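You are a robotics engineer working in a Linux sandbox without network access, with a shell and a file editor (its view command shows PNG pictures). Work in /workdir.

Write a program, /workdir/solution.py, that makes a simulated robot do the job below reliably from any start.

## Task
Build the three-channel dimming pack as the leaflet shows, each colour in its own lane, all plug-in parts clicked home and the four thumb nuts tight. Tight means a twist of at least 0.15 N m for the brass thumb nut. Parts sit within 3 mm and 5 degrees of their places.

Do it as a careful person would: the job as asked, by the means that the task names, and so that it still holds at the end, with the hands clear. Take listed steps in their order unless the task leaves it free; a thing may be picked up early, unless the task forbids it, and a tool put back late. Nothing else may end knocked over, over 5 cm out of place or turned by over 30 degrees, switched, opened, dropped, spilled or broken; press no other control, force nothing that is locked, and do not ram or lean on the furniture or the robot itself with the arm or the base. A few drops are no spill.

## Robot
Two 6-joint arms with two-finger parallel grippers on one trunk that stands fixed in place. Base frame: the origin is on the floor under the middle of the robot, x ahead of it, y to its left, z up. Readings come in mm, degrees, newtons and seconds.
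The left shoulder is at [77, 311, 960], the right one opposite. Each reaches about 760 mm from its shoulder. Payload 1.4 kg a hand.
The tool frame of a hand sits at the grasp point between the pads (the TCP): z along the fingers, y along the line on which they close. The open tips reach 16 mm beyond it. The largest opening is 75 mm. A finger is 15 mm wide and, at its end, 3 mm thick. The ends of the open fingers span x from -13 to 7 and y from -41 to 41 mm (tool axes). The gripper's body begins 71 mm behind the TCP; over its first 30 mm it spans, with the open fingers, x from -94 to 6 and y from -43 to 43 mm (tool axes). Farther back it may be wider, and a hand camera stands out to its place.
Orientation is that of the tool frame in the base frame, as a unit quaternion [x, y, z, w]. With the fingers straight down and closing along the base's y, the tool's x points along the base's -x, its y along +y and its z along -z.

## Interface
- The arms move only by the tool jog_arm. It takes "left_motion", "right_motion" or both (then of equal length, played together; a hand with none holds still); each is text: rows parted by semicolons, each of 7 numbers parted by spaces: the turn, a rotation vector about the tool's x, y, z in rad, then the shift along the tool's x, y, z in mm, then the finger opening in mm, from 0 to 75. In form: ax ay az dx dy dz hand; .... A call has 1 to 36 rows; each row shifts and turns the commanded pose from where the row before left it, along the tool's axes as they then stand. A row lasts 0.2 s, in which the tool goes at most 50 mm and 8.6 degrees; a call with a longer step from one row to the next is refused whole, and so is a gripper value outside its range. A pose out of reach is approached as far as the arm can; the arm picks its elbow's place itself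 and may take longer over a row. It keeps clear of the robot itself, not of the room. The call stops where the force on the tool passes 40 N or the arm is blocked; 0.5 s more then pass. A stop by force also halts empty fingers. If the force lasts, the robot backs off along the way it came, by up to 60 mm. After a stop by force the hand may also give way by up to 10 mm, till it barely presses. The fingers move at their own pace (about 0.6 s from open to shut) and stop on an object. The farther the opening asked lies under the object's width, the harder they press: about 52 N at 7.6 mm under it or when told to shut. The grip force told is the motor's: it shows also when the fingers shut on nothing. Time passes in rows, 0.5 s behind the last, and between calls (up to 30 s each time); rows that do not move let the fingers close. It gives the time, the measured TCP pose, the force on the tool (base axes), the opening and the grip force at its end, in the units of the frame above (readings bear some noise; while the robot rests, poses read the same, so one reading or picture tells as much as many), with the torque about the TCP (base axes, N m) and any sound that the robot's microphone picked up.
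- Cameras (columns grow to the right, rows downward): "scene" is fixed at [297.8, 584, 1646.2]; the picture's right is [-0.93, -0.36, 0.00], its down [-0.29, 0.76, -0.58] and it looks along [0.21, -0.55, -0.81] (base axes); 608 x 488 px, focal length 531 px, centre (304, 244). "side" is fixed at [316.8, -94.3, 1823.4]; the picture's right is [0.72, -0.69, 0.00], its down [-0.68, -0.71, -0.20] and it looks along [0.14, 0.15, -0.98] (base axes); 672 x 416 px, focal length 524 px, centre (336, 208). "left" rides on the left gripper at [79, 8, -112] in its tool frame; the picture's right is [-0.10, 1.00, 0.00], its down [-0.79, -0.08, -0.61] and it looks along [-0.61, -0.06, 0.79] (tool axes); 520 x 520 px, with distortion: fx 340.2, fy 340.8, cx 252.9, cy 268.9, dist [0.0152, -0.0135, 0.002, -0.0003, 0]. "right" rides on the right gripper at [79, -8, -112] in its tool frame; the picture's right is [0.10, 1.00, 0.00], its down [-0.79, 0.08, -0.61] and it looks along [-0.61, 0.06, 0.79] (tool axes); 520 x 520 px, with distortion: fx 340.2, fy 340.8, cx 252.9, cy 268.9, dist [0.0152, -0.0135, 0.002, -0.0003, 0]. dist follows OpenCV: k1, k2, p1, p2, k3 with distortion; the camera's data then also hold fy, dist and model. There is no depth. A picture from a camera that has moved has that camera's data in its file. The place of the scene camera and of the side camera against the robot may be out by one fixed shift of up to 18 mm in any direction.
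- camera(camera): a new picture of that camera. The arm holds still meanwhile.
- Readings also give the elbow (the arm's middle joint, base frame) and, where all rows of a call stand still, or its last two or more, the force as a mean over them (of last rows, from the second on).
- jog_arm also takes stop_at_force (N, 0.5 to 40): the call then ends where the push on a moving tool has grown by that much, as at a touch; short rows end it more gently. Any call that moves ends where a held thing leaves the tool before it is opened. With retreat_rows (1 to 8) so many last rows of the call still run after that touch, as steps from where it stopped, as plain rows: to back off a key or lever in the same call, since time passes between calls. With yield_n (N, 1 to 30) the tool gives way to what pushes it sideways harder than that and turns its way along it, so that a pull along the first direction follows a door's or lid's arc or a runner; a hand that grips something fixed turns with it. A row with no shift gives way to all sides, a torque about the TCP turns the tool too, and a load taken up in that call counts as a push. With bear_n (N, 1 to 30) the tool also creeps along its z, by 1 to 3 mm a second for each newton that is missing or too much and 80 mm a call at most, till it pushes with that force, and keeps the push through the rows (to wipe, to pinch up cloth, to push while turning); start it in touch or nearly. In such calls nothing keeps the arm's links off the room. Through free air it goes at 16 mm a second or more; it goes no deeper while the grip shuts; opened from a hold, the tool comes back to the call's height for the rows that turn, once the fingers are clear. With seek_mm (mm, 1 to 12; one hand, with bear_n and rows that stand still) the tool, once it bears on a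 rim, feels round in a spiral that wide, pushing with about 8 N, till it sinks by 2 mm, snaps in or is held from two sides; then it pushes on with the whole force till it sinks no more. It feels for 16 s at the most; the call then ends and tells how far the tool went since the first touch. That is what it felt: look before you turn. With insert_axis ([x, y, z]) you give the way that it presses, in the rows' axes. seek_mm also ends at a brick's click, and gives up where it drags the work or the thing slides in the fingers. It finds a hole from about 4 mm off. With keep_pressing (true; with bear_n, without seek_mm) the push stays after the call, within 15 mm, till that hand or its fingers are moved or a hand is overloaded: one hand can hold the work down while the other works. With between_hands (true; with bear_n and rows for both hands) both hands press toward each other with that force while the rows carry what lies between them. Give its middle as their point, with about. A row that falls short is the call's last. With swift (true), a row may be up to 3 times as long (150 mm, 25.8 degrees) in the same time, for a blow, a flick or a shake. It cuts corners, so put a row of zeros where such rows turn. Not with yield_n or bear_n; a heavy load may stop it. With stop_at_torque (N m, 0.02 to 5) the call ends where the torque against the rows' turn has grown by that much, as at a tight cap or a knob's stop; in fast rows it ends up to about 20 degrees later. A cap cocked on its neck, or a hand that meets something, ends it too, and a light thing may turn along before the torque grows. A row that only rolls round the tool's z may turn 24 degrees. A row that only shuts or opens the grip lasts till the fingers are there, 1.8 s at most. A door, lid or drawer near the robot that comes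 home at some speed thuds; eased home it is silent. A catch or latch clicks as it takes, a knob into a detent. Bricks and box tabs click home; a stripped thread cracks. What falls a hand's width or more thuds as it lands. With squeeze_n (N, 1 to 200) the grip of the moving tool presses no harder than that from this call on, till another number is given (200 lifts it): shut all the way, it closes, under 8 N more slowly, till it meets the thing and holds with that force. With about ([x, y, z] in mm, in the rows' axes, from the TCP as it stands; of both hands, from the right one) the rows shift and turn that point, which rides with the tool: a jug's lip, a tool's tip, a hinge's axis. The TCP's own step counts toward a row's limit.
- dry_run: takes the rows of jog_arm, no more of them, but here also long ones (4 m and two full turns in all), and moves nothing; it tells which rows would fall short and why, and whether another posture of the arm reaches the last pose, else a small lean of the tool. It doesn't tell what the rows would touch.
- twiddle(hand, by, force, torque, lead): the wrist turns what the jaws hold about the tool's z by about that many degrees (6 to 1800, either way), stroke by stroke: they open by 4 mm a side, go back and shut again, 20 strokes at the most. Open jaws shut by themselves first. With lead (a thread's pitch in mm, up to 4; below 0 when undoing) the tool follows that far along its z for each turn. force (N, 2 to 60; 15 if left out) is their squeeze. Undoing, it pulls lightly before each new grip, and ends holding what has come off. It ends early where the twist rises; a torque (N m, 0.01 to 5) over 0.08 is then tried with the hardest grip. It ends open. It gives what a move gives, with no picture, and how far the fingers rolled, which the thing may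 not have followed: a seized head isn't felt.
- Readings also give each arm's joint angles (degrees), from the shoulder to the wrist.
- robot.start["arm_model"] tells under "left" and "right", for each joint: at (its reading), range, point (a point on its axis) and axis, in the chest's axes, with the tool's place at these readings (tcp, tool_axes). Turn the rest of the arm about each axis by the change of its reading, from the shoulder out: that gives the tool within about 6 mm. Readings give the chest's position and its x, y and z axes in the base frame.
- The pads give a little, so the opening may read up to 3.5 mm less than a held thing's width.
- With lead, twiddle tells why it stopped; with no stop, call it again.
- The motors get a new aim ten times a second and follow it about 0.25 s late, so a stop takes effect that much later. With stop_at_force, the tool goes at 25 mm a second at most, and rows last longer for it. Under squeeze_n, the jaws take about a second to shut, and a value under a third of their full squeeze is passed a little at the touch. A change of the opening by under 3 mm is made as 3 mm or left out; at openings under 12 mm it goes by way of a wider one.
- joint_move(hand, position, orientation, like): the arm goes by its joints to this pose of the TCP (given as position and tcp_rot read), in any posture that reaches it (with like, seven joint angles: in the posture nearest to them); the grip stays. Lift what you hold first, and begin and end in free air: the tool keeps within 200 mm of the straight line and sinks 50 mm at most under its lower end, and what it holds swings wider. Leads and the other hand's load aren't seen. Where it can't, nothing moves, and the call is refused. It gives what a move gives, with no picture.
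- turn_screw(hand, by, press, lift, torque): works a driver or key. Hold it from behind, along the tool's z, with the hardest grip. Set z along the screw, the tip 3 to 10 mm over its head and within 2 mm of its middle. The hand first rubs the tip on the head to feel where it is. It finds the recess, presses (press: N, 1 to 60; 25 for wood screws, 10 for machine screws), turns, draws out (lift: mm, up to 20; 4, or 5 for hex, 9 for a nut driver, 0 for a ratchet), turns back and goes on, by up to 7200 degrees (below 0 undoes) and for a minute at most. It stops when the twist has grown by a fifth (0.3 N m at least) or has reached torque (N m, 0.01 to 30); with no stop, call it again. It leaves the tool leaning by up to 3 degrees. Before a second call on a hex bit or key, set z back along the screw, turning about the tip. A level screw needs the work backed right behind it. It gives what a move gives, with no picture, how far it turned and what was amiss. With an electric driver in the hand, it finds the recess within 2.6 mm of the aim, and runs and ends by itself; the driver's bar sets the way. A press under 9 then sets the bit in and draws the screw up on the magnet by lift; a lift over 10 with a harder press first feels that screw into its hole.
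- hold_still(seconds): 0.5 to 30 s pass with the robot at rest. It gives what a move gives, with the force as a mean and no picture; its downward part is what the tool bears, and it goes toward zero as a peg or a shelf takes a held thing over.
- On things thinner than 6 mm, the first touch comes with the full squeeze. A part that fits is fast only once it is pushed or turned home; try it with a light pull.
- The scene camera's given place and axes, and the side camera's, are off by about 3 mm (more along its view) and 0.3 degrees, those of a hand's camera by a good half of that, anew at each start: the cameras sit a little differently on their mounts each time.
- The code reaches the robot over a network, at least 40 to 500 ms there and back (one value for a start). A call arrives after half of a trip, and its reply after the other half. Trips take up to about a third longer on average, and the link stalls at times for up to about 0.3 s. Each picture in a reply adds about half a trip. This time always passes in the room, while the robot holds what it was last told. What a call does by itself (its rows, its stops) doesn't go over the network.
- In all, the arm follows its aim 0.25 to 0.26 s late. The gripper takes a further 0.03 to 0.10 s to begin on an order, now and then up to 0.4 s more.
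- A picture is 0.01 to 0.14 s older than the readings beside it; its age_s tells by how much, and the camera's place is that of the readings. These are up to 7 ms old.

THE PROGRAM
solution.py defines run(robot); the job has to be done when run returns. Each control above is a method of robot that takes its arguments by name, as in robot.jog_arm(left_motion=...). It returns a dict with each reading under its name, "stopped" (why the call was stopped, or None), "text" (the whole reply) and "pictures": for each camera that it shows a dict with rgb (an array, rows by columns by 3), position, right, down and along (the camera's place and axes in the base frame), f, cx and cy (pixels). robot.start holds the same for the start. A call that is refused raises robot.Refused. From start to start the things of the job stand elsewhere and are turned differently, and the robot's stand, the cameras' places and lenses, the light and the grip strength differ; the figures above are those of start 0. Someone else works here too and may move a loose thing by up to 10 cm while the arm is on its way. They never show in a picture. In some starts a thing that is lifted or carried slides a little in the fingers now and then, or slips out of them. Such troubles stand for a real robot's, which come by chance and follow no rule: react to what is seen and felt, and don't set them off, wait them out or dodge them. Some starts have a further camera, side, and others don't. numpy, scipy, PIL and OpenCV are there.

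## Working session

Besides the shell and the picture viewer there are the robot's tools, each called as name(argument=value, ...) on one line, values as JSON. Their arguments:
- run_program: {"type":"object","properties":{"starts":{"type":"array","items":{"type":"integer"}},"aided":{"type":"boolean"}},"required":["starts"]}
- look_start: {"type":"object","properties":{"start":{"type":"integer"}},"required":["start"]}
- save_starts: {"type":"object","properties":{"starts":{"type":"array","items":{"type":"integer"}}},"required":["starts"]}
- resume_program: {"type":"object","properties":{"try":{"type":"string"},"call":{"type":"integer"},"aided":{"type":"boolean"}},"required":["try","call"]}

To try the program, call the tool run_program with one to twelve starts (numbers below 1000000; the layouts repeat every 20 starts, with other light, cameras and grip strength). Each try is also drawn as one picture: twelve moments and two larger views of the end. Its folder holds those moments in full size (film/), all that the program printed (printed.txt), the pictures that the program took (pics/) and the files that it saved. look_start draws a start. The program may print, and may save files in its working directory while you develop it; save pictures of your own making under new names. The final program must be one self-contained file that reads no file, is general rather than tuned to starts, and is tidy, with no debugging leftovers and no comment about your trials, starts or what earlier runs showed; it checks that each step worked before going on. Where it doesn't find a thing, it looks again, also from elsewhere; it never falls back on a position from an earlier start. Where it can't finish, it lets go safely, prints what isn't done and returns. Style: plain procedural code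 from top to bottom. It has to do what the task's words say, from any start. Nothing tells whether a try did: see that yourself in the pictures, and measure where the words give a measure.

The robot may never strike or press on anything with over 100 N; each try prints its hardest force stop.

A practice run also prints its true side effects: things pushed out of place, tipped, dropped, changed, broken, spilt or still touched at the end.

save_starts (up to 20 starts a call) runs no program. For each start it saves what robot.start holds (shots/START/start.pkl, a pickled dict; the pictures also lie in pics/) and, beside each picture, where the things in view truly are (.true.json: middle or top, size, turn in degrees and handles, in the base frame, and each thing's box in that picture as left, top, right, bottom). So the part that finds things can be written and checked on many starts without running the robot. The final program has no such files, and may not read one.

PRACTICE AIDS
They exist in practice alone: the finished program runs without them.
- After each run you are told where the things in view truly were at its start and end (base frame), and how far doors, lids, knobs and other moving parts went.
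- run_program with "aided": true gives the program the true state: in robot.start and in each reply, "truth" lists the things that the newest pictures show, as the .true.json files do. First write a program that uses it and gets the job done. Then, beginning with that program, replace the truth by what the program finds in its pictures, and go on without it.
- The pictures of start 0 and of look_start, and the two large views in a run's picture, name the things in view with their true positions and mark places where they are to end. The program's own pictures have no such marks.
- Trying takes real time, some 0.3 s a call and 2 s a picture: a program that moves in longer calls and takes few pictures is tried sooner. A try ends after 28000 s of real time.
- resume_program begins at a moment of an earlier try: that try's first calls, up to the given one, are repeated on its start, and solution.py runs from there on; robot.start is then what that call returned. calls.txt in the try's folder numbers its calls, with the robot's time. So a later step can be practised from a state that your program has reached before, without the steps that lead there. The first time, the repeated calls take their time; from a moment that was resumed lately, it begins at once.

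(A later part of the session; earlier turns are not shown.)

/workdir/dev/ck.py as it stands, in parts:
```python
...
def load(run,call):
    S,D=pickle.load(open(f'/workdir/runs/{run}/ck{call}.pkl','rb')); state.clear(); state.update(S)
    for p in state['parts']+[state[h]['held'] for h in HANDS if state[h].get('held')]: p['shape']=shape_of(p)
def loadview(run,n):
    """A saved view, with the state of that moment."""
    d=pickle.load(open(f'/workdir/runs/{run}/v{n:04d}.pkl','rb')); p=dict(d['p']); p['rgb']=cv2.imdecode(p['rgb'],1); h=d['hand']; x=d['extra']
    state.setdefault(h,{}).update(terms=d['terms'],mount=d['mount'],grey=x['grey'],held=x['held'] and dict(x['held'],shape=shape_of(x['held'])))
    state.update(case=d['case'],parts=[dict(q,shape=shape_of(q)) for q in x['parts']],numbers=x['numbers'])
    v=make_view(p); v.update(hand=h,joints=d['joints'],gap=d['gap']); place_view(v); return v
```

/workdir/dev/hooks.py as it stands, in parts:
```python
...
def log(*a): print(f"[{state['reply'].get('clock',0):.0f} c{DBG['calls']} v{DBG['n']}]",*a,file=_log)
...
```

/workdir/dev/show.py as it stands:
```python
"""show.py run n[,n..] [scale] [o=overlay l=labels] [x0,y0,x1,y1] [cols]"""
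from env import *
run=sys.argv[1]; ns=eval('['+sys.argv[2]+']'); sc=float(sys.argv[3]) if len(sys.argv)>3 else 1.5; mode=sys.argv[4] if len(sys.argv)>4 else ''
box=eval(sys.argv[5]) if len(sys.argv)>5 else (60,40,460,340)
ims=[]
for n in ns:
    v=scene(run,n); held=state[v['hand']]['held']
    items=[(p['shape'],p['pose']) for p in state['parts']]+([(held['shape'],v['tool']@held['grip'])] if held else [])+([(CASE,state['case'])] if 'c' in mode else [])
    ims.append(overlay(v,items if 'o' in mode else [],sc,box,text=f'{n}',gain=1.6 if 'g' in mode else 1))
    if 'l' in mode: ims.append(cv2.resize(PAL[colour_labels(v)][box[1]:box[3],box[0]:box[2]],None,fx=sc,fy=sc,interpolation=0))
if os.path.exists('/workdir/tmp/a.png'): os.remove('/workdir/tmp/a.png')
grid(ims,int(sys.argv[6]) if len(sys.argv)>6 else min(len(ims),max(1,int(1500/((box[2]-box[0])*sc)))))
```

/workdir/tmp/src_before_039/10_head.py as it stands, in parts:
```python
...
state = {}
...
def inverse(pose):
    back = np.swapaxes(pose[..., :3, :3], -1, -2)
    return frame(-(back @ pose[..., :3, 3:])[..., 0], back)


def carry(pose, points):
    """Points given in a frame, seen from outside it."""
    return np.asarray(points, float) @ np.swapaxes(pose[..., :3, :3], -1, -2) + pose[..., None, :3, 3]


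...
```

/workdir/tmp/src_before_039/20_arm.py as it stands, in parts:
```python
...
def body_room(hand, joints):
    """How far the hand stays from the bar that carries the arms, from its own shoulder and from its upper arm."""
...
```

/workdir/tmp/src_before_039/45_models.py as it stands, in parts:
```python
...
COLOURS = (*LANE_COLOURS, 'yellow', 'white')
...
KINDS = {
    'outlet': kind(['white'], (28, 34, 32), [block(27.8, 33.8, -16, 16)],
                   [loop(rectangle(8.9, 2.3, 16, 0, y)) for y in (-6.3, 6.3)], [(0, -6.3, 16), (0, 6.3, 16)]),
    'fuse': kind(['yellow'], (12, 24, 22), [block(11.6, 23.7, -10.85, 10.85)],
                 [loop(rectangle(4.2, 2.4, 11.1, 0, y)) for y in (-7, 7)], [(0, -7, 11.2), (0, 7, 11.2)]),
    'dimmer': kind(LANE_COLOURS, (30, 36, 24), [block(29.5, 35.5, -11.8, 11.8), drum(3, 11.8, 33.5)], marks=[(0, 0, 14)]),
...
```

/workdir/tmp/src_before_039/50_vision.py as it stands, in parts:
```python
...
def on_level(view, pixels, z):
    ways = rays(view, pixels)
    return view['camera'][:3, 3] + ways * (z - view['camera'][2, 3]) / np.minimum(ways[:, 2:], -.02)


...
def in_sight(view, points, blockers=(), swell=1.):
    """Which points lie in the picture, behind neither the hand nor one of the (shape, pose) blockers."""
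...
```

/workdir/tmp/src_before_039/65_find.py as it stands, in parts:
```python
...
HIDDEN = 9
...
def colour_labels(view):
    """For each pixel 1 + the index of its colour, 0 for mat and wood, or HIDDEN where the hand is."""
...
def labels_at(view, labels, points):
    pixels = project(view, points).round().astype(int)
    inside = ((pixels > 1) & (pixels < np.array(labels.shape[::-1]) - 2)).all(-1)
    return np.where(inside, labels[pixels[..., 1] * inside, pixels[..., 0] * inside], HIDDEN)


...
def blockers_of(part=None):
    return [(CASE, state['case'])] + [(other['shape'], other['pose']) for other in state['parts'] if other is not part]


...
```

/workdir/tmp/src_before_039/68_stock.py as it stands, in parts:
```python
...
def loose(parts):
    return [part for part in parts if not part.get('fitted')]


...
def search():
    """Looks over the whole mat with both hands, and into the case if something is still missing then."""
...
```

View /workdir/tmp/a.png

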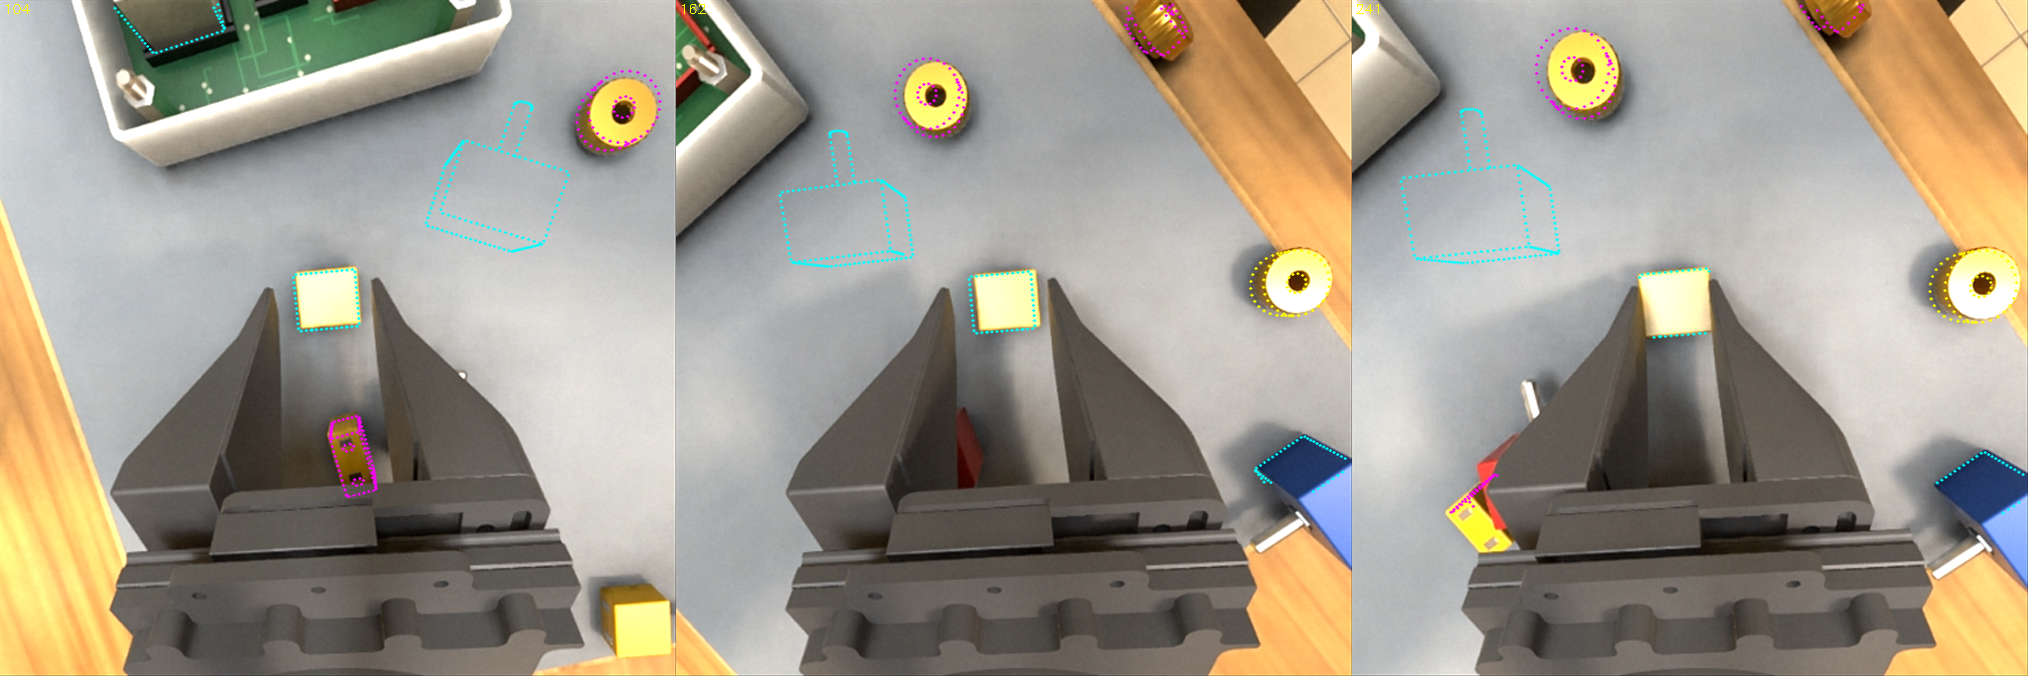

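```bash
cd /workdir/dev; cat > t2.py <<'E'
from ck import *
run=sys.argv[1]
load(run,sorted(int(re.findall(r'ck(\d+)',f)[-1]) for f in glob.glob(f'/workdir/runs/{run}/ck*.pkl'))[4])
for l in open(f'/workdir/runs/{run}/log.txt'):
    m=re.search(r' v(\d+)\]   examined (\w+) .* (\d) views',l)
    if not m: continue
    n,k=int(m[1]),int(m[3]); views=[loadview(run,i) for i in range(n-k+1,n+1)]
    for part in loose(state['parts']):
        if part['kind']=='plate': continue
        points=carry(part['pose'],.5*KINDS[part['kind']]['body'])
        L=[labels_at(v,colour_labels(v),points)[in_sight(v,points,blockers_of(part))] for v in views]
        labels=np.concatenate(L); labels=labels[labels!=HIDDEN]
        if len(labels)>1.2*len(points):
            s=(labels==1+COLOURS.index(part['colour'])).mean()
            print(run,n,part['colour'],part['kind'],'%.1f'%(len(labels)/len(points)),'%.2f'%s,carry(inverse(state['case']),[part['pose'][:3,3]])[0].round(),'LOW' if s<.45 else '')
E
nproc; for s in 100 101 102 105 107 109 110 112 113 119; do python3 t2.py 039_start$s > /tmp/o$s.txt 2>&1 & done; wait; cat /tmp/o1??.txt | wc -l; grep -h "LOW\|Error" /tmp/o1??.txt | awk '{k=$1" "$3" "$4; c[k]++; if(c[k]<5) print}' | head -90
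```

```text
2
637
039_start102 47 white outlet 1.2 0.00 [ 68. 175.   6.] LOW
039_start102 53 white outlet 1.9 0.13 [ 68. 175.   6.] LOW
039_start105 151 green lens 1.9 0.16 [-118. -309.   -5.] LOW
039_start109 141 green knob 2.0 0.34 [ -77. -214.    1.] LOW
039_start109 141 blue lens 2.0 0.10 [-114. -202.   -5.] LOW
039_start109 141 green lens 2.0 0.00 [ -98. -312.   -6.] LOW
039_start110 107 blue lens 1.9 0.45 [  -6. -380.   -1.] LOW
039_start110 107 green lens 2.0 0.21 [  29. -381.   -1.] LOW
039_start110 165 red knob 1.9 0.12 [  61. -297.    1.] LOW
039_start112 55 red dimmer 1.5 0.00 [-56. 165.   5.] LOW
039_start112 71 red dimmer 3.0 0.00 [-55. 163.   5.] LOW
039_start112 87 red dimmer 2.9 0.00 [-54. 163.   5.] LOW
039_start112 87 yellow fuse 1.5 0.42 [ 18. 245.   1.] LOW
039_start112 97 red dimmer 1.8 0.00 [-54. 164.   5.] LOW
039_start112 213 yellow fuse 2.5 0.40 [ 15. 246.   1.] LOW
039_start119 90 yellow fuse 3.0 0.00 [-158.    9.   -4.] LOW
```

```bash
cd /workdir; grep -v "creep\|found\|twist\|  end \|stops so far\|case match\|line_up\|anchor\|nut turns" runs/039_start119/log.txt | awk -F'[][ ]' '$2>1480 && $2<2050' | cut -c1-220 | head -60
```

```text
[1508 c959 v265] CK 959 DONE fit_part nut yellow rss 295 cpu 58
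[1524 c968 v268]   examined yellow nut [-196.9  194.9   -1.9] tilt 0 score 0.99 lead 0.62 marks 1.95 sunk 5.16 3 views
[1524 c968 v268] plan yellow nut [-196.9  194.9   -1.9] tilt 0 score 0.99 lead 0.62 marks 1.95 sunk 5.16 ('left', 24.0, '1.0', 't-4 y26', 't-4 y-0', True)
[1528 c972 v269]     refit nut [-0.94 -0.92] match 0.08 n 61 col 0.00 [ 0.47 -0.61 -0.29  0.13  0.02 -0.25]
[1528 c972 v269] TROUBLE the nut is no longer there
[1528 c972 v269] CK 972 trouble
[1621 c1036 v294]   examined yellow nut [-196.   193.3   -1.7] tilt 2 score 0.97 lead 0.69 marks 1.95 sunk 3.55 3 views
[1621 c1036 v294] plan yellow nut [-196.   193.3   -1.7] tilt 2 score 0.97 lead 0.69 marks 1.95 sunk 3.55 ('left', 24.0, '0.7', 't-4 y24', 't-4 y-0', True)
[1625 c1040 v295]     refit nut [-0.81 -0.81] match 0.13 n 62 col 0.00 [-1.04 -0.56  0.72  1.47 -0.69  0.24]
[1625 c1040 v295] TROUBLE the nut is no longer there
[1625 c1040 v295] CK 1040 trouble
[1717 c1104 v320]   examined yellow nut [-196.4  192.6   -1.7] tilt 3 score 0.98 lead 0.71 marks 1.95 sunk 2.84 3 views
[1717 c1104 v320] plan yellow nut [-196.4  192.6   -1.7] tilt 3 score 0.98 lead 0.71 marks 1.95 sunk 2.84 ('left', 24.0, '1.2', 't-6 y16', 't-4 y-0', True)
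[1722 c1108 v321]     refit nut [-0.14 -0.14] match 0.39 n 61 col 0.59 [-1.23 -0.07  0.34  2.6  -6.44  0.86]
[1730 c1115 v321]     shut 22.4 for 24.0 55.2
[1731 c1117 v322]     refit nut [-0.39 -0.39 -0.52 -0.52] match 0.21 n 40 col 0.00 [ 0.24 -0.03  0.23  0.27 -0.87 -0.03]
[1736 c1120 v323]     refit nut [-0.14 -0.14 -0.17 -0.13] match 0.51 n 39 col 1.00 [ 1.66 -0.26 -1.84 -0.22  2.51  0.  ]
[1738 c1122 v324]     refit nut [ 0.05  0.04 -0.04 -0.05] match 0.58 n 39 col 0.99 [ 0.17 -0.1  -0.16 -0.02  0.26 -0.  ]
[1744 c1125 v325]     refit nut [ 0.07  0.07 -0.03 -0.07] match 0.58 n 39 col 0.96 [ 0.21  0.1  -0.09 -0.07  0.9   0.  ]
[1744 c1125 v325]   NUT LANDED [ 0.09 -0.06  6.02 -0.06  0.89 -0.09] stroke 31 aim [0. 0.]
[1744 c1125 v325]     gauged [-0.14 -0.05  6.4 ]
[1749 c1127 v325]   PULL [-1.12  0.7   0.63  0.14  0.28  0.02] [0.2, 1.5, -6.6] 22.4
[1754 c1132 v327]     refit nut [0.2  0.18] match 0.64 n 62 col 0.97 [ 0.7   0.11 -1.4  -1.22 -1.75 -0.17]
[1779 c1140 v329]     refit nut [0.14 0.15] match 0.57 n 62 col 0.98 [ 0.58 -0.05 -1.08 -2.46 -0.84  0.27]
[1805 c1148 v331]     refit nut [0.07 0.12] match 0.55 n 62 col 1.00 [ 0.49  0.27 -0.72 -1.54 -0.28 -0.08]
[1829 c1156 v333]     refit nut [0.18 0.17] match 0.55 n 62 col 1.00 [ 0.66  0.26 -0.89  0.73 -1.99 -0.29]
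[1854 c1164 v335]     refit nut [0.19 0.19] match 0.61 n 61 col 1.00 [ 0.63  0.22 -0.95  0.83 -2.19  0.05]
[1885 c1183 v335] CK 1183 DONE fit_part nut yellow rss 295 cpu 68
[1885 c1183 v335] plan yellow nut [-219.   323.5   -8.3] tilt 175 score 0.65 lead 0.04 marks 1.96 sunk -6.69 None
[1885 c1183 v335] aside ('left', np.float64(24.0), '-1.3', 't-28 y-2', 't56 y-60', array([-66. , 322. ,   2.4]))
[1893 c1187 v336]     refit nut [0.02 0.01] match 0.33 n 80 col 1.00 [ 0.95  0.18  0.21 -2.45  1.43  0.49]
[1893 c1187 v336] TROUBLE the nut is no longer there
[1893 c1187 v336] CK 1187 trouble
[2000 c1259 v365]   examined yellow nut [-218.6  322.8  -11.3] tilt 174 score 0.65 lead 0.07 marks 1.98 sunk -3.50 7 views
[2000 c1259 v365] plan yellow nut [-218.6  322.8  -11.3] tilt 174 score 0.65 lead 0.07 marks 1.98 sunk -3.50 None
[2000 c1259 v365] aside ('left', np.float64(24.0), '-1.2', 't-28 y6', 't53 y60', array([-66. , 322. ,   2.4]))
[2010 c1263 v366]     refit nut [0.07 0.09] match 0.35 n 80 col 1.00 [ 0.57 -0.45  2.51 -2.43 -0.13  0.64]
[2017 c1268 v366]     shut 22.8 for 24.0 9.8
[2018 c1270 v367]     refit nut [-0.07 -0.08 -0.32 -0.17] match 0.32 n 68 col 1.00 [-0.14 -0.98  0.02 -0.2   1.76 -0.07]
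[2023 c1272 v368]     refit nut [ 0.02 -0.24 -0.07 -0.05] match 0.25 n 66 col 1.00 [ 0.19 -0.55 -0.22 -0.2   0.12  0.01]
[2040 c1283 v371]   examined yellow nut [-69.3 330.8   1.8] tilt 90 score 0.47 lead 0.47 marks 0.87 sunk 1.26 3 views
[2040 c1283 v371] plan yellow nut [-69.3 330.8   1.8] tilt 90 score 0.47 lead 0.47 marks 0.87 sunk 1.26 ('left', 24.0, '2.5', 't54 y49', 't-30 y60', False)
[2044 c1287 v372]     refit nut [0.49 0.47] match 0.64 n 52 col 0.90 [ 2.14  0.07 -0.27  0.   -0.    1.99]
```

```bash
cd /workdir/dev; python3 show.py 039_start119 269,295,321,322,336,366 2.5 l "160,130,360,330" 4
```

```text
(no output)
```

View /workdir/tmp/a.png

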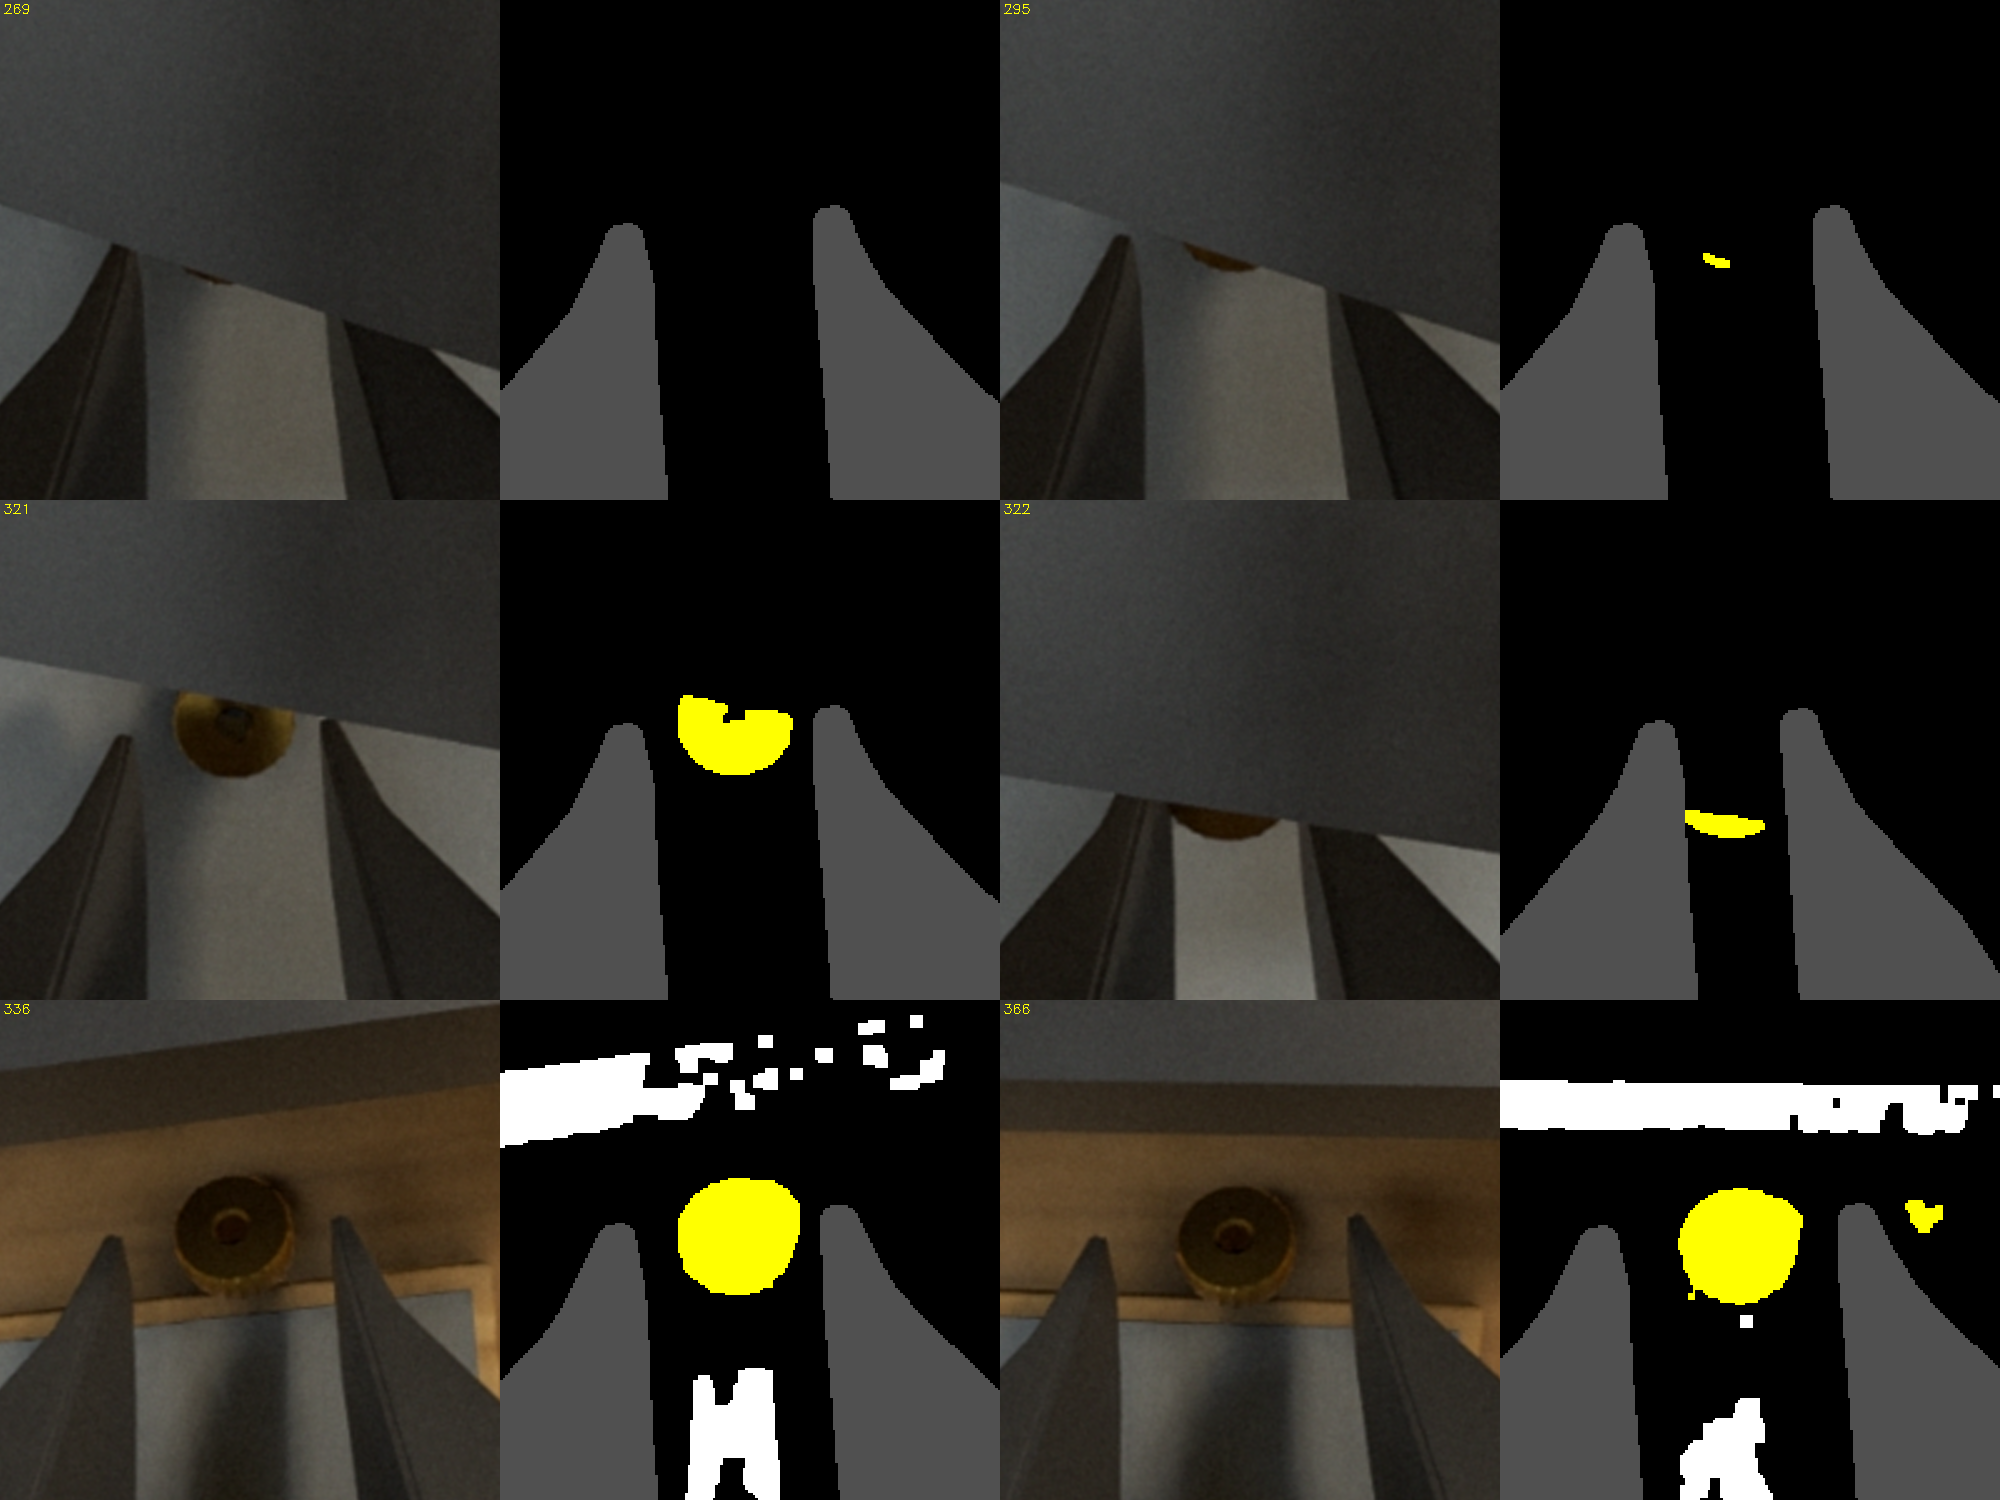

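```bash
cd /workdir/dev; cat > t3.py <<'E'
from ck import *
run='039_start119'; load(run,959)
for n,px in ((269,[(160+0/2.5,130+205/2.5),(360,130+345/2.5)]),(295,[(160,130+182/2.5),(360,130+315/2.5)]),(321,[(160,130+157/2.5),(360,130+250/2.5)]),(322,[(160,130+275/2.5),(360,130+355/2.5)]),(336,[(160,130+145/2.5),(360,130+95/2.5)]),(366,[(160,130+128/2.5),(360,130+137/2.5)])):
    v=loadview(run,n); print(n,'eye',v['camera'][:3,3],'tool',v['tool'][:3,3],body_room('left',v['joints']))
    for z in (862,850,815): print('   z',z,on_level(v,px,z)[:,0])
E
python3 t3.py
```

```text
269 eye [134.64 176.58 912.77] tool [203.41 200.22 793.94] 8.377308687862424
   z 862 [162.25 160.27]
   z 850 [168.78 166.33]
   z 815 [187.82 184.  ]
295 eye [133.27 183.44 916.98] tool [203.77 199.86 797.94] 9.418941622972199
   z 862 [161.93 159.66]
   z 850 [168.19 165.42]
   z 815 [186.44 182.22]
321 eye [140.39 185.43 919.49] tool [205.17 198.55 796.85] 16.61082695540165
   z 862 [162.39 162.49]
   z 850 [166.98 167.1 ]
   z 815 [180.37 180.55]
322 eye [125.97 180.11 912.81] tool [204.04 199.21 799.01] 8.590043448497639
   z 862 [161.3  161.68]
   z 850 [169.64 170.11]
   z 815 [193.98 194.71]
336 eye [176.46 338.45 927.21] tool [192.3  329.23 789.11] 5.814809126066649
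   z 862 [169.78 171.15]
   z 850 [168.55 170.18]
   z 815 [164.97 167.33]
366 eye [172.68 336.55 928.41] tool [189.91 329.63 790.34] 2.4308751662979375
   z 862 [167.72 167.94]
   z 850 [166.82 167.08]
   z 815 [164.21 164.59]
```

```bash
cd /workdir/dev; python3 show.py 039_start109 139,140,141 1.2 o "0,0,520,520" 3; cp ../tmp/a.png ../tmp/b.png; python3 show.py 039_start102 45,46,47 1.2 o "0,0,520,520" 3; python3 -c "
import cv2,numpy as np
cv2.imwrite('/workdir/tmp/a.png',np.vstack([cv2.imread('/workdir/tmp/b.png'),cv2.imread('/workdir/tmp/a.png')]))"; grep "examined" ../runs/039_start119/log.txt | sed -n 3,8p | cut -c1-150;  grep "examined" ../runs/039_start102/log.txt | sed -n 1,6p | cut -c1-150
```

```text
[245 c162 v64]   examined white outlet [ 58.  246.8   6.5] tilt 0 score 0.90 lead 0.15 marks 0.98 sunk 0.32 3 views
[297 c200 v74]   examined white outlet [ 56.2 318.5   6.7] tilt 1 score 1.02 lead 0.15 marks 0.98 sunk 0.02 3 views
[350 c238 v84]   examined yellow fuse [-145.4   70.9   -3.2] tilt 91 score 0.78 lead 0.21 marks 0.82 sunk 0.63 3 views
[395 c268 v90]   examined yellow fuse [-118.2   66.1   -3.3] tilt 90 score 0.86 lead 0.17 marks 0.93 sunk -0.24 3 views
[437 c299 v96]   examined yellow fuse [-91.  185.6   1. ] tilt 0 score 0.91 lead 0.12 marks 0.98 sunk 0.81 3 views
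[486 c337 v106]   examined yellow fuse [-162.2   -3.    11.3] tilt 129 score -0.89 lead 0.00 marks 0.00 sunk -5.83 3 views
[151 c110 v47]   examined green dimmer [-155.8   11.1    6.2] tilt 90 score 0.84 lead 0.37 marks 0.53 sunk -1.50 3 views
[182 c136 v53]   examined yellow fuse [-125.9   72.    -2.8] tilt 90 score 0.71 lead 0.17 marks 0.00 sunk -1.55 3 views
[221 c164 v59]   examined yellow fuse [-61.6 144.9  -3.6] tilt 89 score 0.78 lead 0.23 marks 0.00 sunk 0.27 3 views
[290 c220 v67]   examined white outlet [125.1 181.2   6.2] tilt 0 score 0.87 lead 0.16 marks 0.98 sunk 0.82 3 views
[358 c269 v79]   examined white outlet [190.1 182.5   6.1] tilt 0 score 0.77 lead 0.14 marks 0.97 sunk 1.02 3 views
[388 c295 v85]   examined white outlet [  6.2 155.9   7. ] tilt 0 score 0.80 lead 0.15 marks 0.98 sunk -0.85 3 views
```

View /workdir/tmp/a.png

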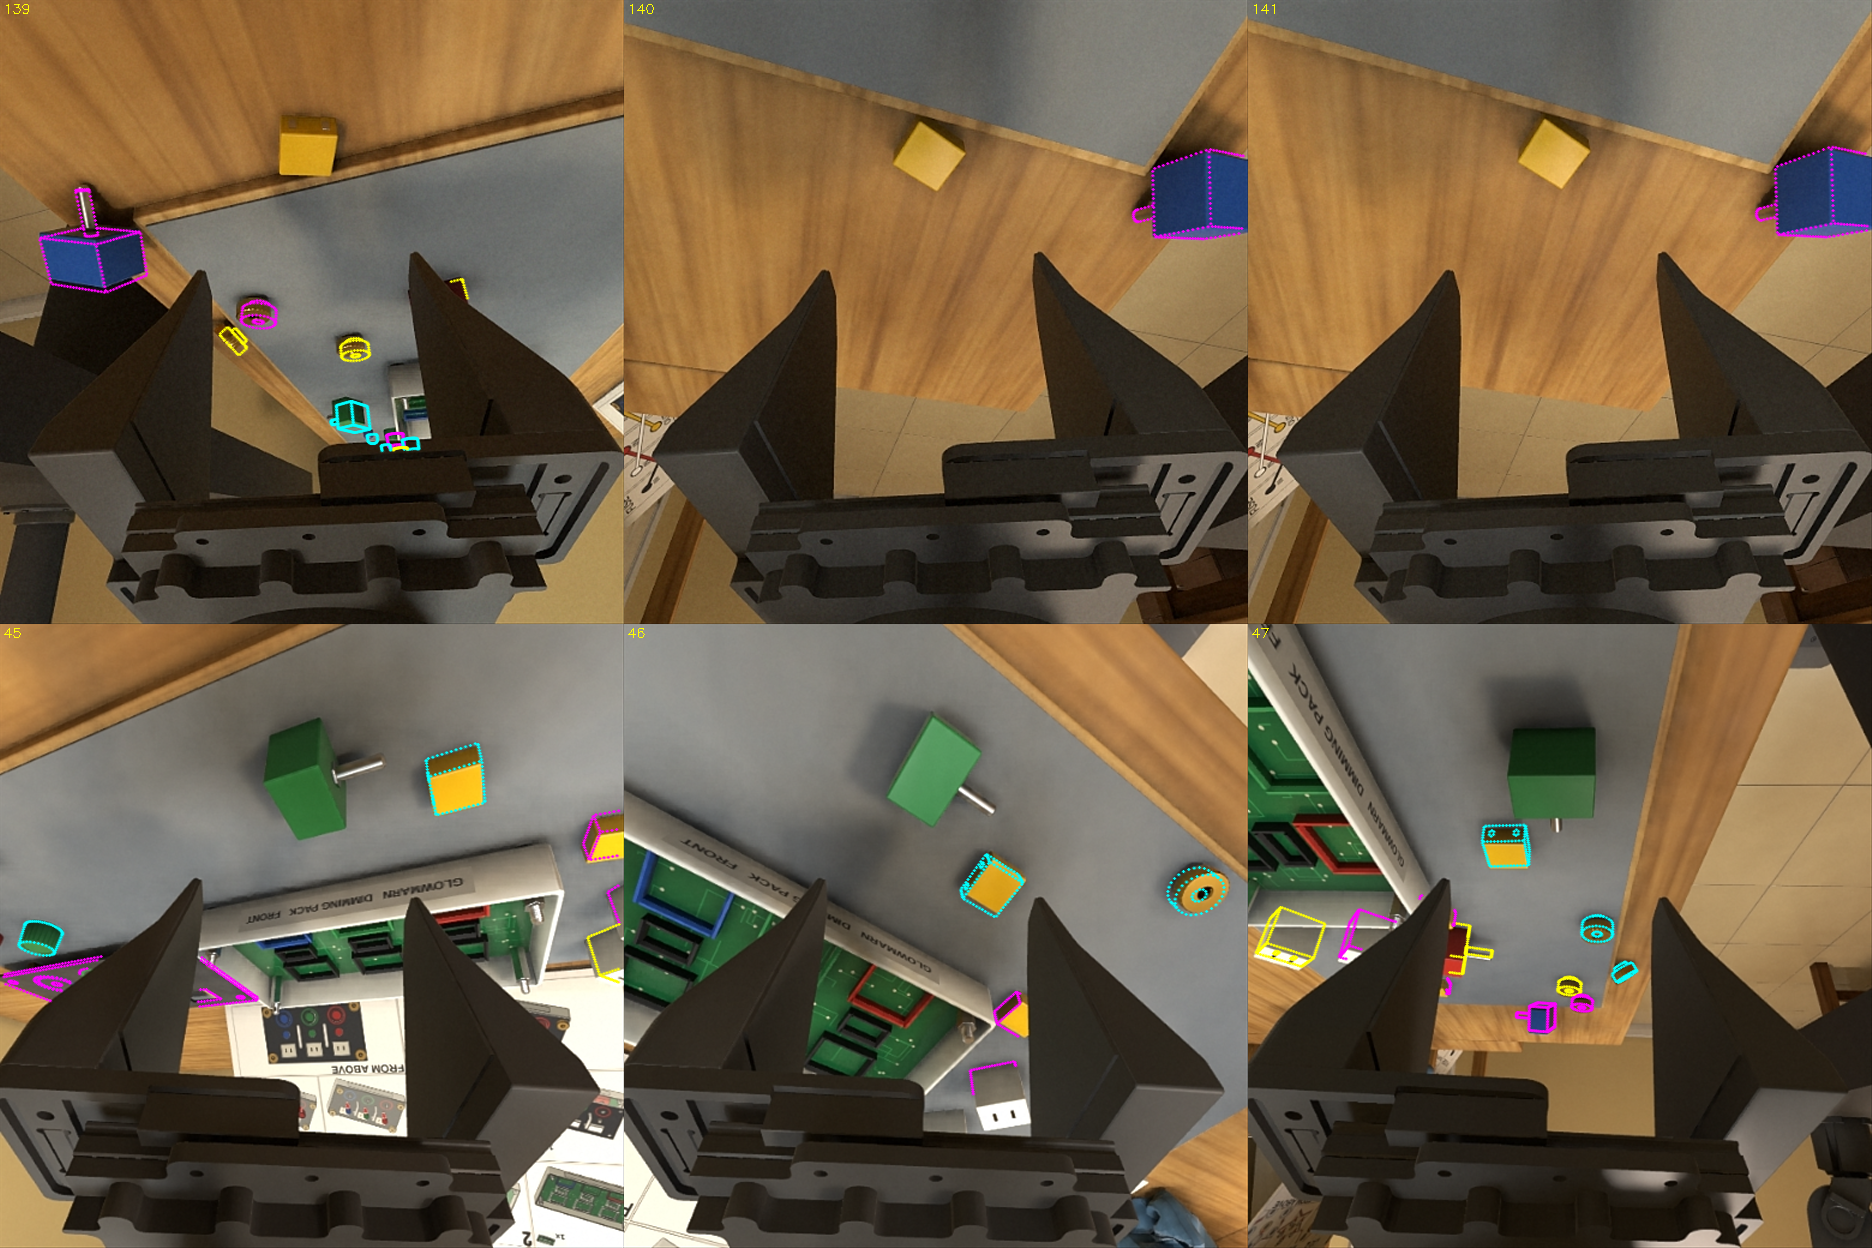

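```bash
cd /workdir; awk -F'[][ ]' '$2>170 && $2<290' runs/039_start100/log.txt | grep -v "refit\|found\|anchor" | cut -c1-170 | head -90; grep -v "creep\|found\|twist\|  end \|stops so far\|case match\|anchor\|nut turns" runs/039_start110/log.txt | awk -F'[][ ]' '$2>1400 && $2<1560' | cut -c1-220
```

```text
[176 c139 v51]     case match 0.77 n 1179 [ 0.25  0.63 -1.29  0.12  0.05 -0.12]
[176 c139 v51] hook left t27 y-1 140.0
[184 c146 v51]     creep [-0.49 -0.51  0.2  -0.37 -0.14 -0.1 ]
[186 c147 v51]     drag 8 of 146 F 4.0 [ 8.3   0.81 -2.7  -0.33 -0.82  0.1 ]
[187 c148 v51]     drag 12 of 146 F 5.4 [11.99  0.56  0.16 -0.76 -1.5  -0.01]
[188 c149 v51]     drag 15 of 146 F 6.9 [12.4   0.83  2.11 -0.84 -1.75 -0.15]
[189 c150 v51]     drag 19 of 146 F 8.3 [11.91  0.49  3.24 -0.88 -1.75  0.08]
[190 c151 v51]     drag 27 of 146 F 9.4 [ 8.82  0.05  5.72 -1.01 -1.28  0.17]
[192 c152 v51]     drag 34 of 146 F 10.4 [ 8.41 -0.42  8.37 -0.88 -0.92  0.21]
[193 c153 v51]     drag 40 of 146 F 11.6 [ 9.98 -1.38 10.53 -1.09 -1.38  0.16]
[194 c154 v51]     drag 48 of 146 F 12.5 [ 7.7  -1.14 12.   -1.08 -1.13  0.17]
[194 c155 v51]   !! jog_arm stopped in row 3 (left hand): the arm was blocked (hand on something outside); the commanded pose is now the measured one []
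[196 c155 v51]     drag 60 of 146 F 11.5 [ 4.18 -4.01 15.06 -0.26 -1.27 -1.76]
[198 c156 v51]     drag 146 of 146 F 3.2 [-69.27  10.94 -16.43   3.48  16.11  -3.24]
[208 c164 v52]     case match 0.09 n 1187 [ 0.06 -0.13 -0.43  0.07  0.08 -0.54]
[208 c164 v52]     case match 0.10 n 1192 [-2.18 -3.52 -1.14  0.11  0.04 -1.05]
[208 c164 v52]     case match 0.70 n 1084 [-3.36 -0.22 -0.51 -0.22  0.16  0.06]
[208 c164 v52] DRAWN [103.53  -2.6    0.     0.     0.     2.02]
[208 c164 v52] TROUBLE the case did not follow
[208 c164 v52] CK 164 trouble
[215 c172 v53]     case match 0.76 n 1162 [-0.73 -0.67  0.85 -0.12 -0.04 -0.12]
[218 c176 v54]     case match 0.75 n 1168 [ 0.78  1.4   0.62 -0.13 -0.    0.12]
[218 c176 v54] hook left t21 y1 103.07995776418193
[223 c180 v54]     creep [-0.62 -0.83  0.56 -0.09 -0.3   0.  ]
[224 c181 v54]     drag 8 of 110 F 4.0 [ 7.97  0.6  -1.86 -0.43 -0.66 -0.09]
[226 c182 v54]     drag 12 of 110 F 5.4 [12.22  0.38  0.49 -1.21 -2.39 -0.13]
[227 c183 v54]     drag 15 of 110 F 6.9 [12.48 -0.6   1.8  -1.23 -2.6  -0.02]
[228 c184 v54]     drag 20 of 110 F 8.3 [11.44 -0.62  3.2  -0.94 -2.15  0.27]
[229 c185 v54]     drag 28 of 110 F 9.2 [ 7.94 -1.29  6.15 -1.1  -1.56  0.48]
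[230 c186 v54]     drag 37 of 110 F 10.1 [ 7.43 -1.64  8.5  -1.21 -1.87  0.46]
[232 c187 v54]     drag 45 of 110 F 11.1 [ 8.15 -2.38 10.32 -1.32 -1.85  0.44]
[233 c188 v54]     drag 52 of 110 F 12.1 [ 8.28 -3.16 11.83 -1.13 -1.61  0.71]
[234 c189 v54]     drag 62 of 110 F 12.8 [ 6.5  -3.42 13.48 -1.55 -1.12  0.4 ]
[235 c190 v54]     drag 75 of 110 F 13.2 [ 3.29 -4.93 15.29 -0.79 -1.1  -1.79]
[236 c191 v54]     drag 187 of 110 F 1.7 [-96.26  18.09 -15.29   6.19  18.76  -4.55]
[245 c198 v55]     case match 0.11 n 1191 [-1.44  2.12  0.66 -0.02 -0.01  0.33]
[245 c198 v55]     case match 0.14 n 1132 [-4.42 10.34  4.41 -0.1  -0.12  2.51]
[245 c198 v55]     case match 0.72 n 973 [-2.72 -0.   -0.43 -0.29  0.14 -0.28]
[245 c198 v55] DRAWN [46.18  0.29  0.    0.    0.    4.04]
[245 c198 v55] TROUBLE the case did not follow
[245 c198 v55] CK 198 trouble
[252 c206 v56]     case match 0.72 n 1163 [ 1.1   2.48 -0.2  -0.16  0.14  0.1 ]
[256 c210 v57]     case match 0.73 n 1177 [ 0.71 -0.35  0.92 -0.22 -0.    0.  ]
[256 c210 v57] hook left t9 y5 48.063212213819895
[261 c214 v57]     creep [ 0.27  0.66  0.59  0.02 -0.25 -0.08]
[262 c215 v57]     drag 9 of 54 F 3.9 [ 7.28  2.02 -1.93 -0.64 -0.77 -0.21]
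[263 c216 v57]     drag 10 of 54 F 6.7 [14.87  2.35 -1.29 -0.68 -2.33 -0.21]
[264 c217 v57]     drag 14 of 54 F 8.0 [11.17  1.02  0.32 -0.62 -1.75  0.15]
[266 c218 v57]     drag 21 of 54 F 9.2 [ 9.55  1.01  1.92 -0.66 -1.27  0.27]
[267 c219 v57]     drag 30 of 54 F 10.1 [ 7.23  0.33  4.22 -0.79 -1.02  0.27]
[268 c220 v57]     drag 40 of 54 F 10.7 [ 5.56 -0.64  6.5  -0.93 -0.87  0.39]
[269 c221 v57]     drag 51 of 54 F 11.3 [ 5.25 -0.49  7.66 -0.88 -0.36  0.76]
[270 c222 v57]     drag 57 of 54 F 11.5 [ 1.17 -0.95  8.47 -1.    0.21  0.53]
[283 c230 v58]     case match 0.83 n 1170 [ 3.45  2.09  0.49 -0.01  0.09  0.29]
[283 c230 v58] DRAWN [5.52 0.15 0.   0.   0.   1.  ]
[283 c230 v58] CK 230 DONE draw_case_near  rss 270 cpu 21
[1403 c947 v247] CK 947 DONE fit_part plate black rss 267 cpu 66
[1418 c956 v250]   examined yellow nut [-18.4 238.   -1.6] tilt 0 score 0.89 lead 0.67 marks 1.95 sunk 1.12 3 views
[1418 c956 v250] plan yellow nut [-18.4 238.   -1.6] tilt 0 score 0.89 lead 0.67 marks 1.95 sunk 1.12 ('right', 24.0, '1.5', 't0 y-52', 't-0 y-27', True)
[1428 c961 v251]     refit nut [0.43 0.48] match 0.69 n 62 col 0.96 [ 3.27  1.   -3.14  0.04  0.14  0.11]
[1436 c968 v251]     shut 22.7 for 24.0 50.0
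[1438 c970 v252]     refit nut [ 0.06  0.06  0.01 -0.  ] match 0.55 n 42 col 1.00 [-0.54  0.94 -2.56  2.03  1.6   0.01]
[1445 c973 v253]     refit nut [0.25 0.26 0.12 0.12] match 0.70 n 42 col 0.97 [ 0.01 -0.77  0.08  1.04 -0.29 -0.01]
[1445 c973 v253]     line_up miss [ 2.13  0.38  5.97  0.1  -0.4   0.05] off [-1.26 -1.79  7.13  0.93  0.26 -0.05]
[1448 c975 v254]     refit nut [0.21 0.2  0.07 0.05] match 0.68 n 42 col 1.00 [-0.03 -0.25  0.39  0.72 -0.2  -0.  ]
[1448 c975 v254]     line_up miss [-0.38  2.03 -1.51 -0.06 -0.47 -0.05] off [ 0.1  -2.37 12.01  0.85  0.36 -0.01]
[1450 c977 v255]     refit nut [0.26 0.26 0.12 0.13] match 0.73 n 42 col 0.98 [-0.11 -0.28  0.4   0.93 -0.26 -0.  ]
[1450 c977 v255]     line_up miss [-0.03  1.68 -0.49  0.03 -0.28 -0.14] off [-0.24 -1.45 11.1   1.12 -0.02  0.17]
[1452 c979 v256]     refit nut [0.27 0.27 0.11 0.11] match 0.74 n 42 col 0.95 [-0.09 -0.22  0.35  0.65 -0.2   0.  ]
[1452 c979 v256]     line_up miss [-1.23  0.26  0.89 -0.16  0.05  0.14] off [ 0.45 -1.03  9.98  0.75 -0.38 -0.26]
[1458 c982 v257]     refit nut [0.24 0.25 0.11 0.05] match 0.71 n 42 col 0.98 [-0.05 -0.18  0.48  0.68 -0.2   0.01]
[1458 c982 v257]   NUT LANDED [-0.5  -0.76  2.66  0.03 -0.47 -0.05] stroke 31 aim [0. 0.]
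[1458 c982 v257]     gauged [-0.93 -2.92  6.4 ]
[1458 c982 v257] TROUBLE the right arm cannot bring the nut to its seat
[1458 c982 v257] CK 982 trouble
[1463 c986 v258]     refit nut [ 0.1  -0.06 -0.08 -0.05] match 0.63 n 42 col 1.00 [-0.46 -0.26 -0.18 -0.28 -0.26 -0.  ]
[1491 c1005 v262]   examined yellow nut [ 36.2 156.5  -1.2] tilt 0 score 0.79 lead 0.77 marks 1.95 sunk 0.45 3 views
[1491 c1005 v262] plan yellow nut [ 36.2 156.5  -1.2] tilt 0 score 0.79 lead 0.77 marks 1.95 sunk 0.45 ('right', 24.0, '1.3', 't-0 y121', 't-0 y-27', True)
[1502 c1010 v263]     refit nut [0.22 0.23] match 0.57 n 62 col 1.00 [-1.26  1.89 -2.04 -0.26 -0.24  0.71]
[1510 c1016 v263]     shut 22.7 for 24.0 50.4
[1511 c1018 v264]     refit nut [ 0.05  0.06 -0.02 -0.1 ] match 0.58 n 42 col 1.00 [-0.18  0.82 -1.2   1.64  1.02 -0.01]
[1516 c1021 v265]     refit nut [0.18 0.18 0.06 0.05] match 0.67 n 42 col 1.00 [-0.03 -0.08 -0.    0.06  0.1   0.  ]
[1516 c1021 v265]     line_up miss [-0.6  -0.46 -1.4   0.    0.05 -0.08] off [ 0.52 -1.71 16.04 -0.13  0.02  0.  ]
[1518 c1023 v266]     refit nut [0.26 0.26 0.16 0.07] match 0.74 n 42 col 0.99 [-0.08  0.03 -0.09 -0.05 -0.05 -0.  ]
[1518 c1023 v266]     line_up miss [-1.07  0.58 -0.04 -0.04  0.17 -0.02] off [ 1.05 -1.11 10.1  -0.16 -0.14  0.04]
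[1524 c1026 v267]     refit nut [0.2  0.2  0.09 0.03] match 0.72 n 42 col 0.98 [-0.04 -0.01 -0.13  0.1   0.17  0.  ]
[1524 c1026 v267]   NUT LANDED [ 1.06  0.09  5.58  0.25 -0.17 -0.31] stroke 13 aim [0. 0.]
[1524 c1026 v267]     gauged [ 1.49 -0.17  6.4 ]
[1528 c1028 v267]   PULL [ 0.25 -0.33  2.29 -0.31  0.18  0.04] [-6.8, -5.9, -3.8] 22.7
[1536 c1033 v269]     refit nut [0.36 0.4 ] match 0.74 n 62 col 0.95 [ 0.6  -0.1  -0.85 -2.    2.37 -0.09]
```

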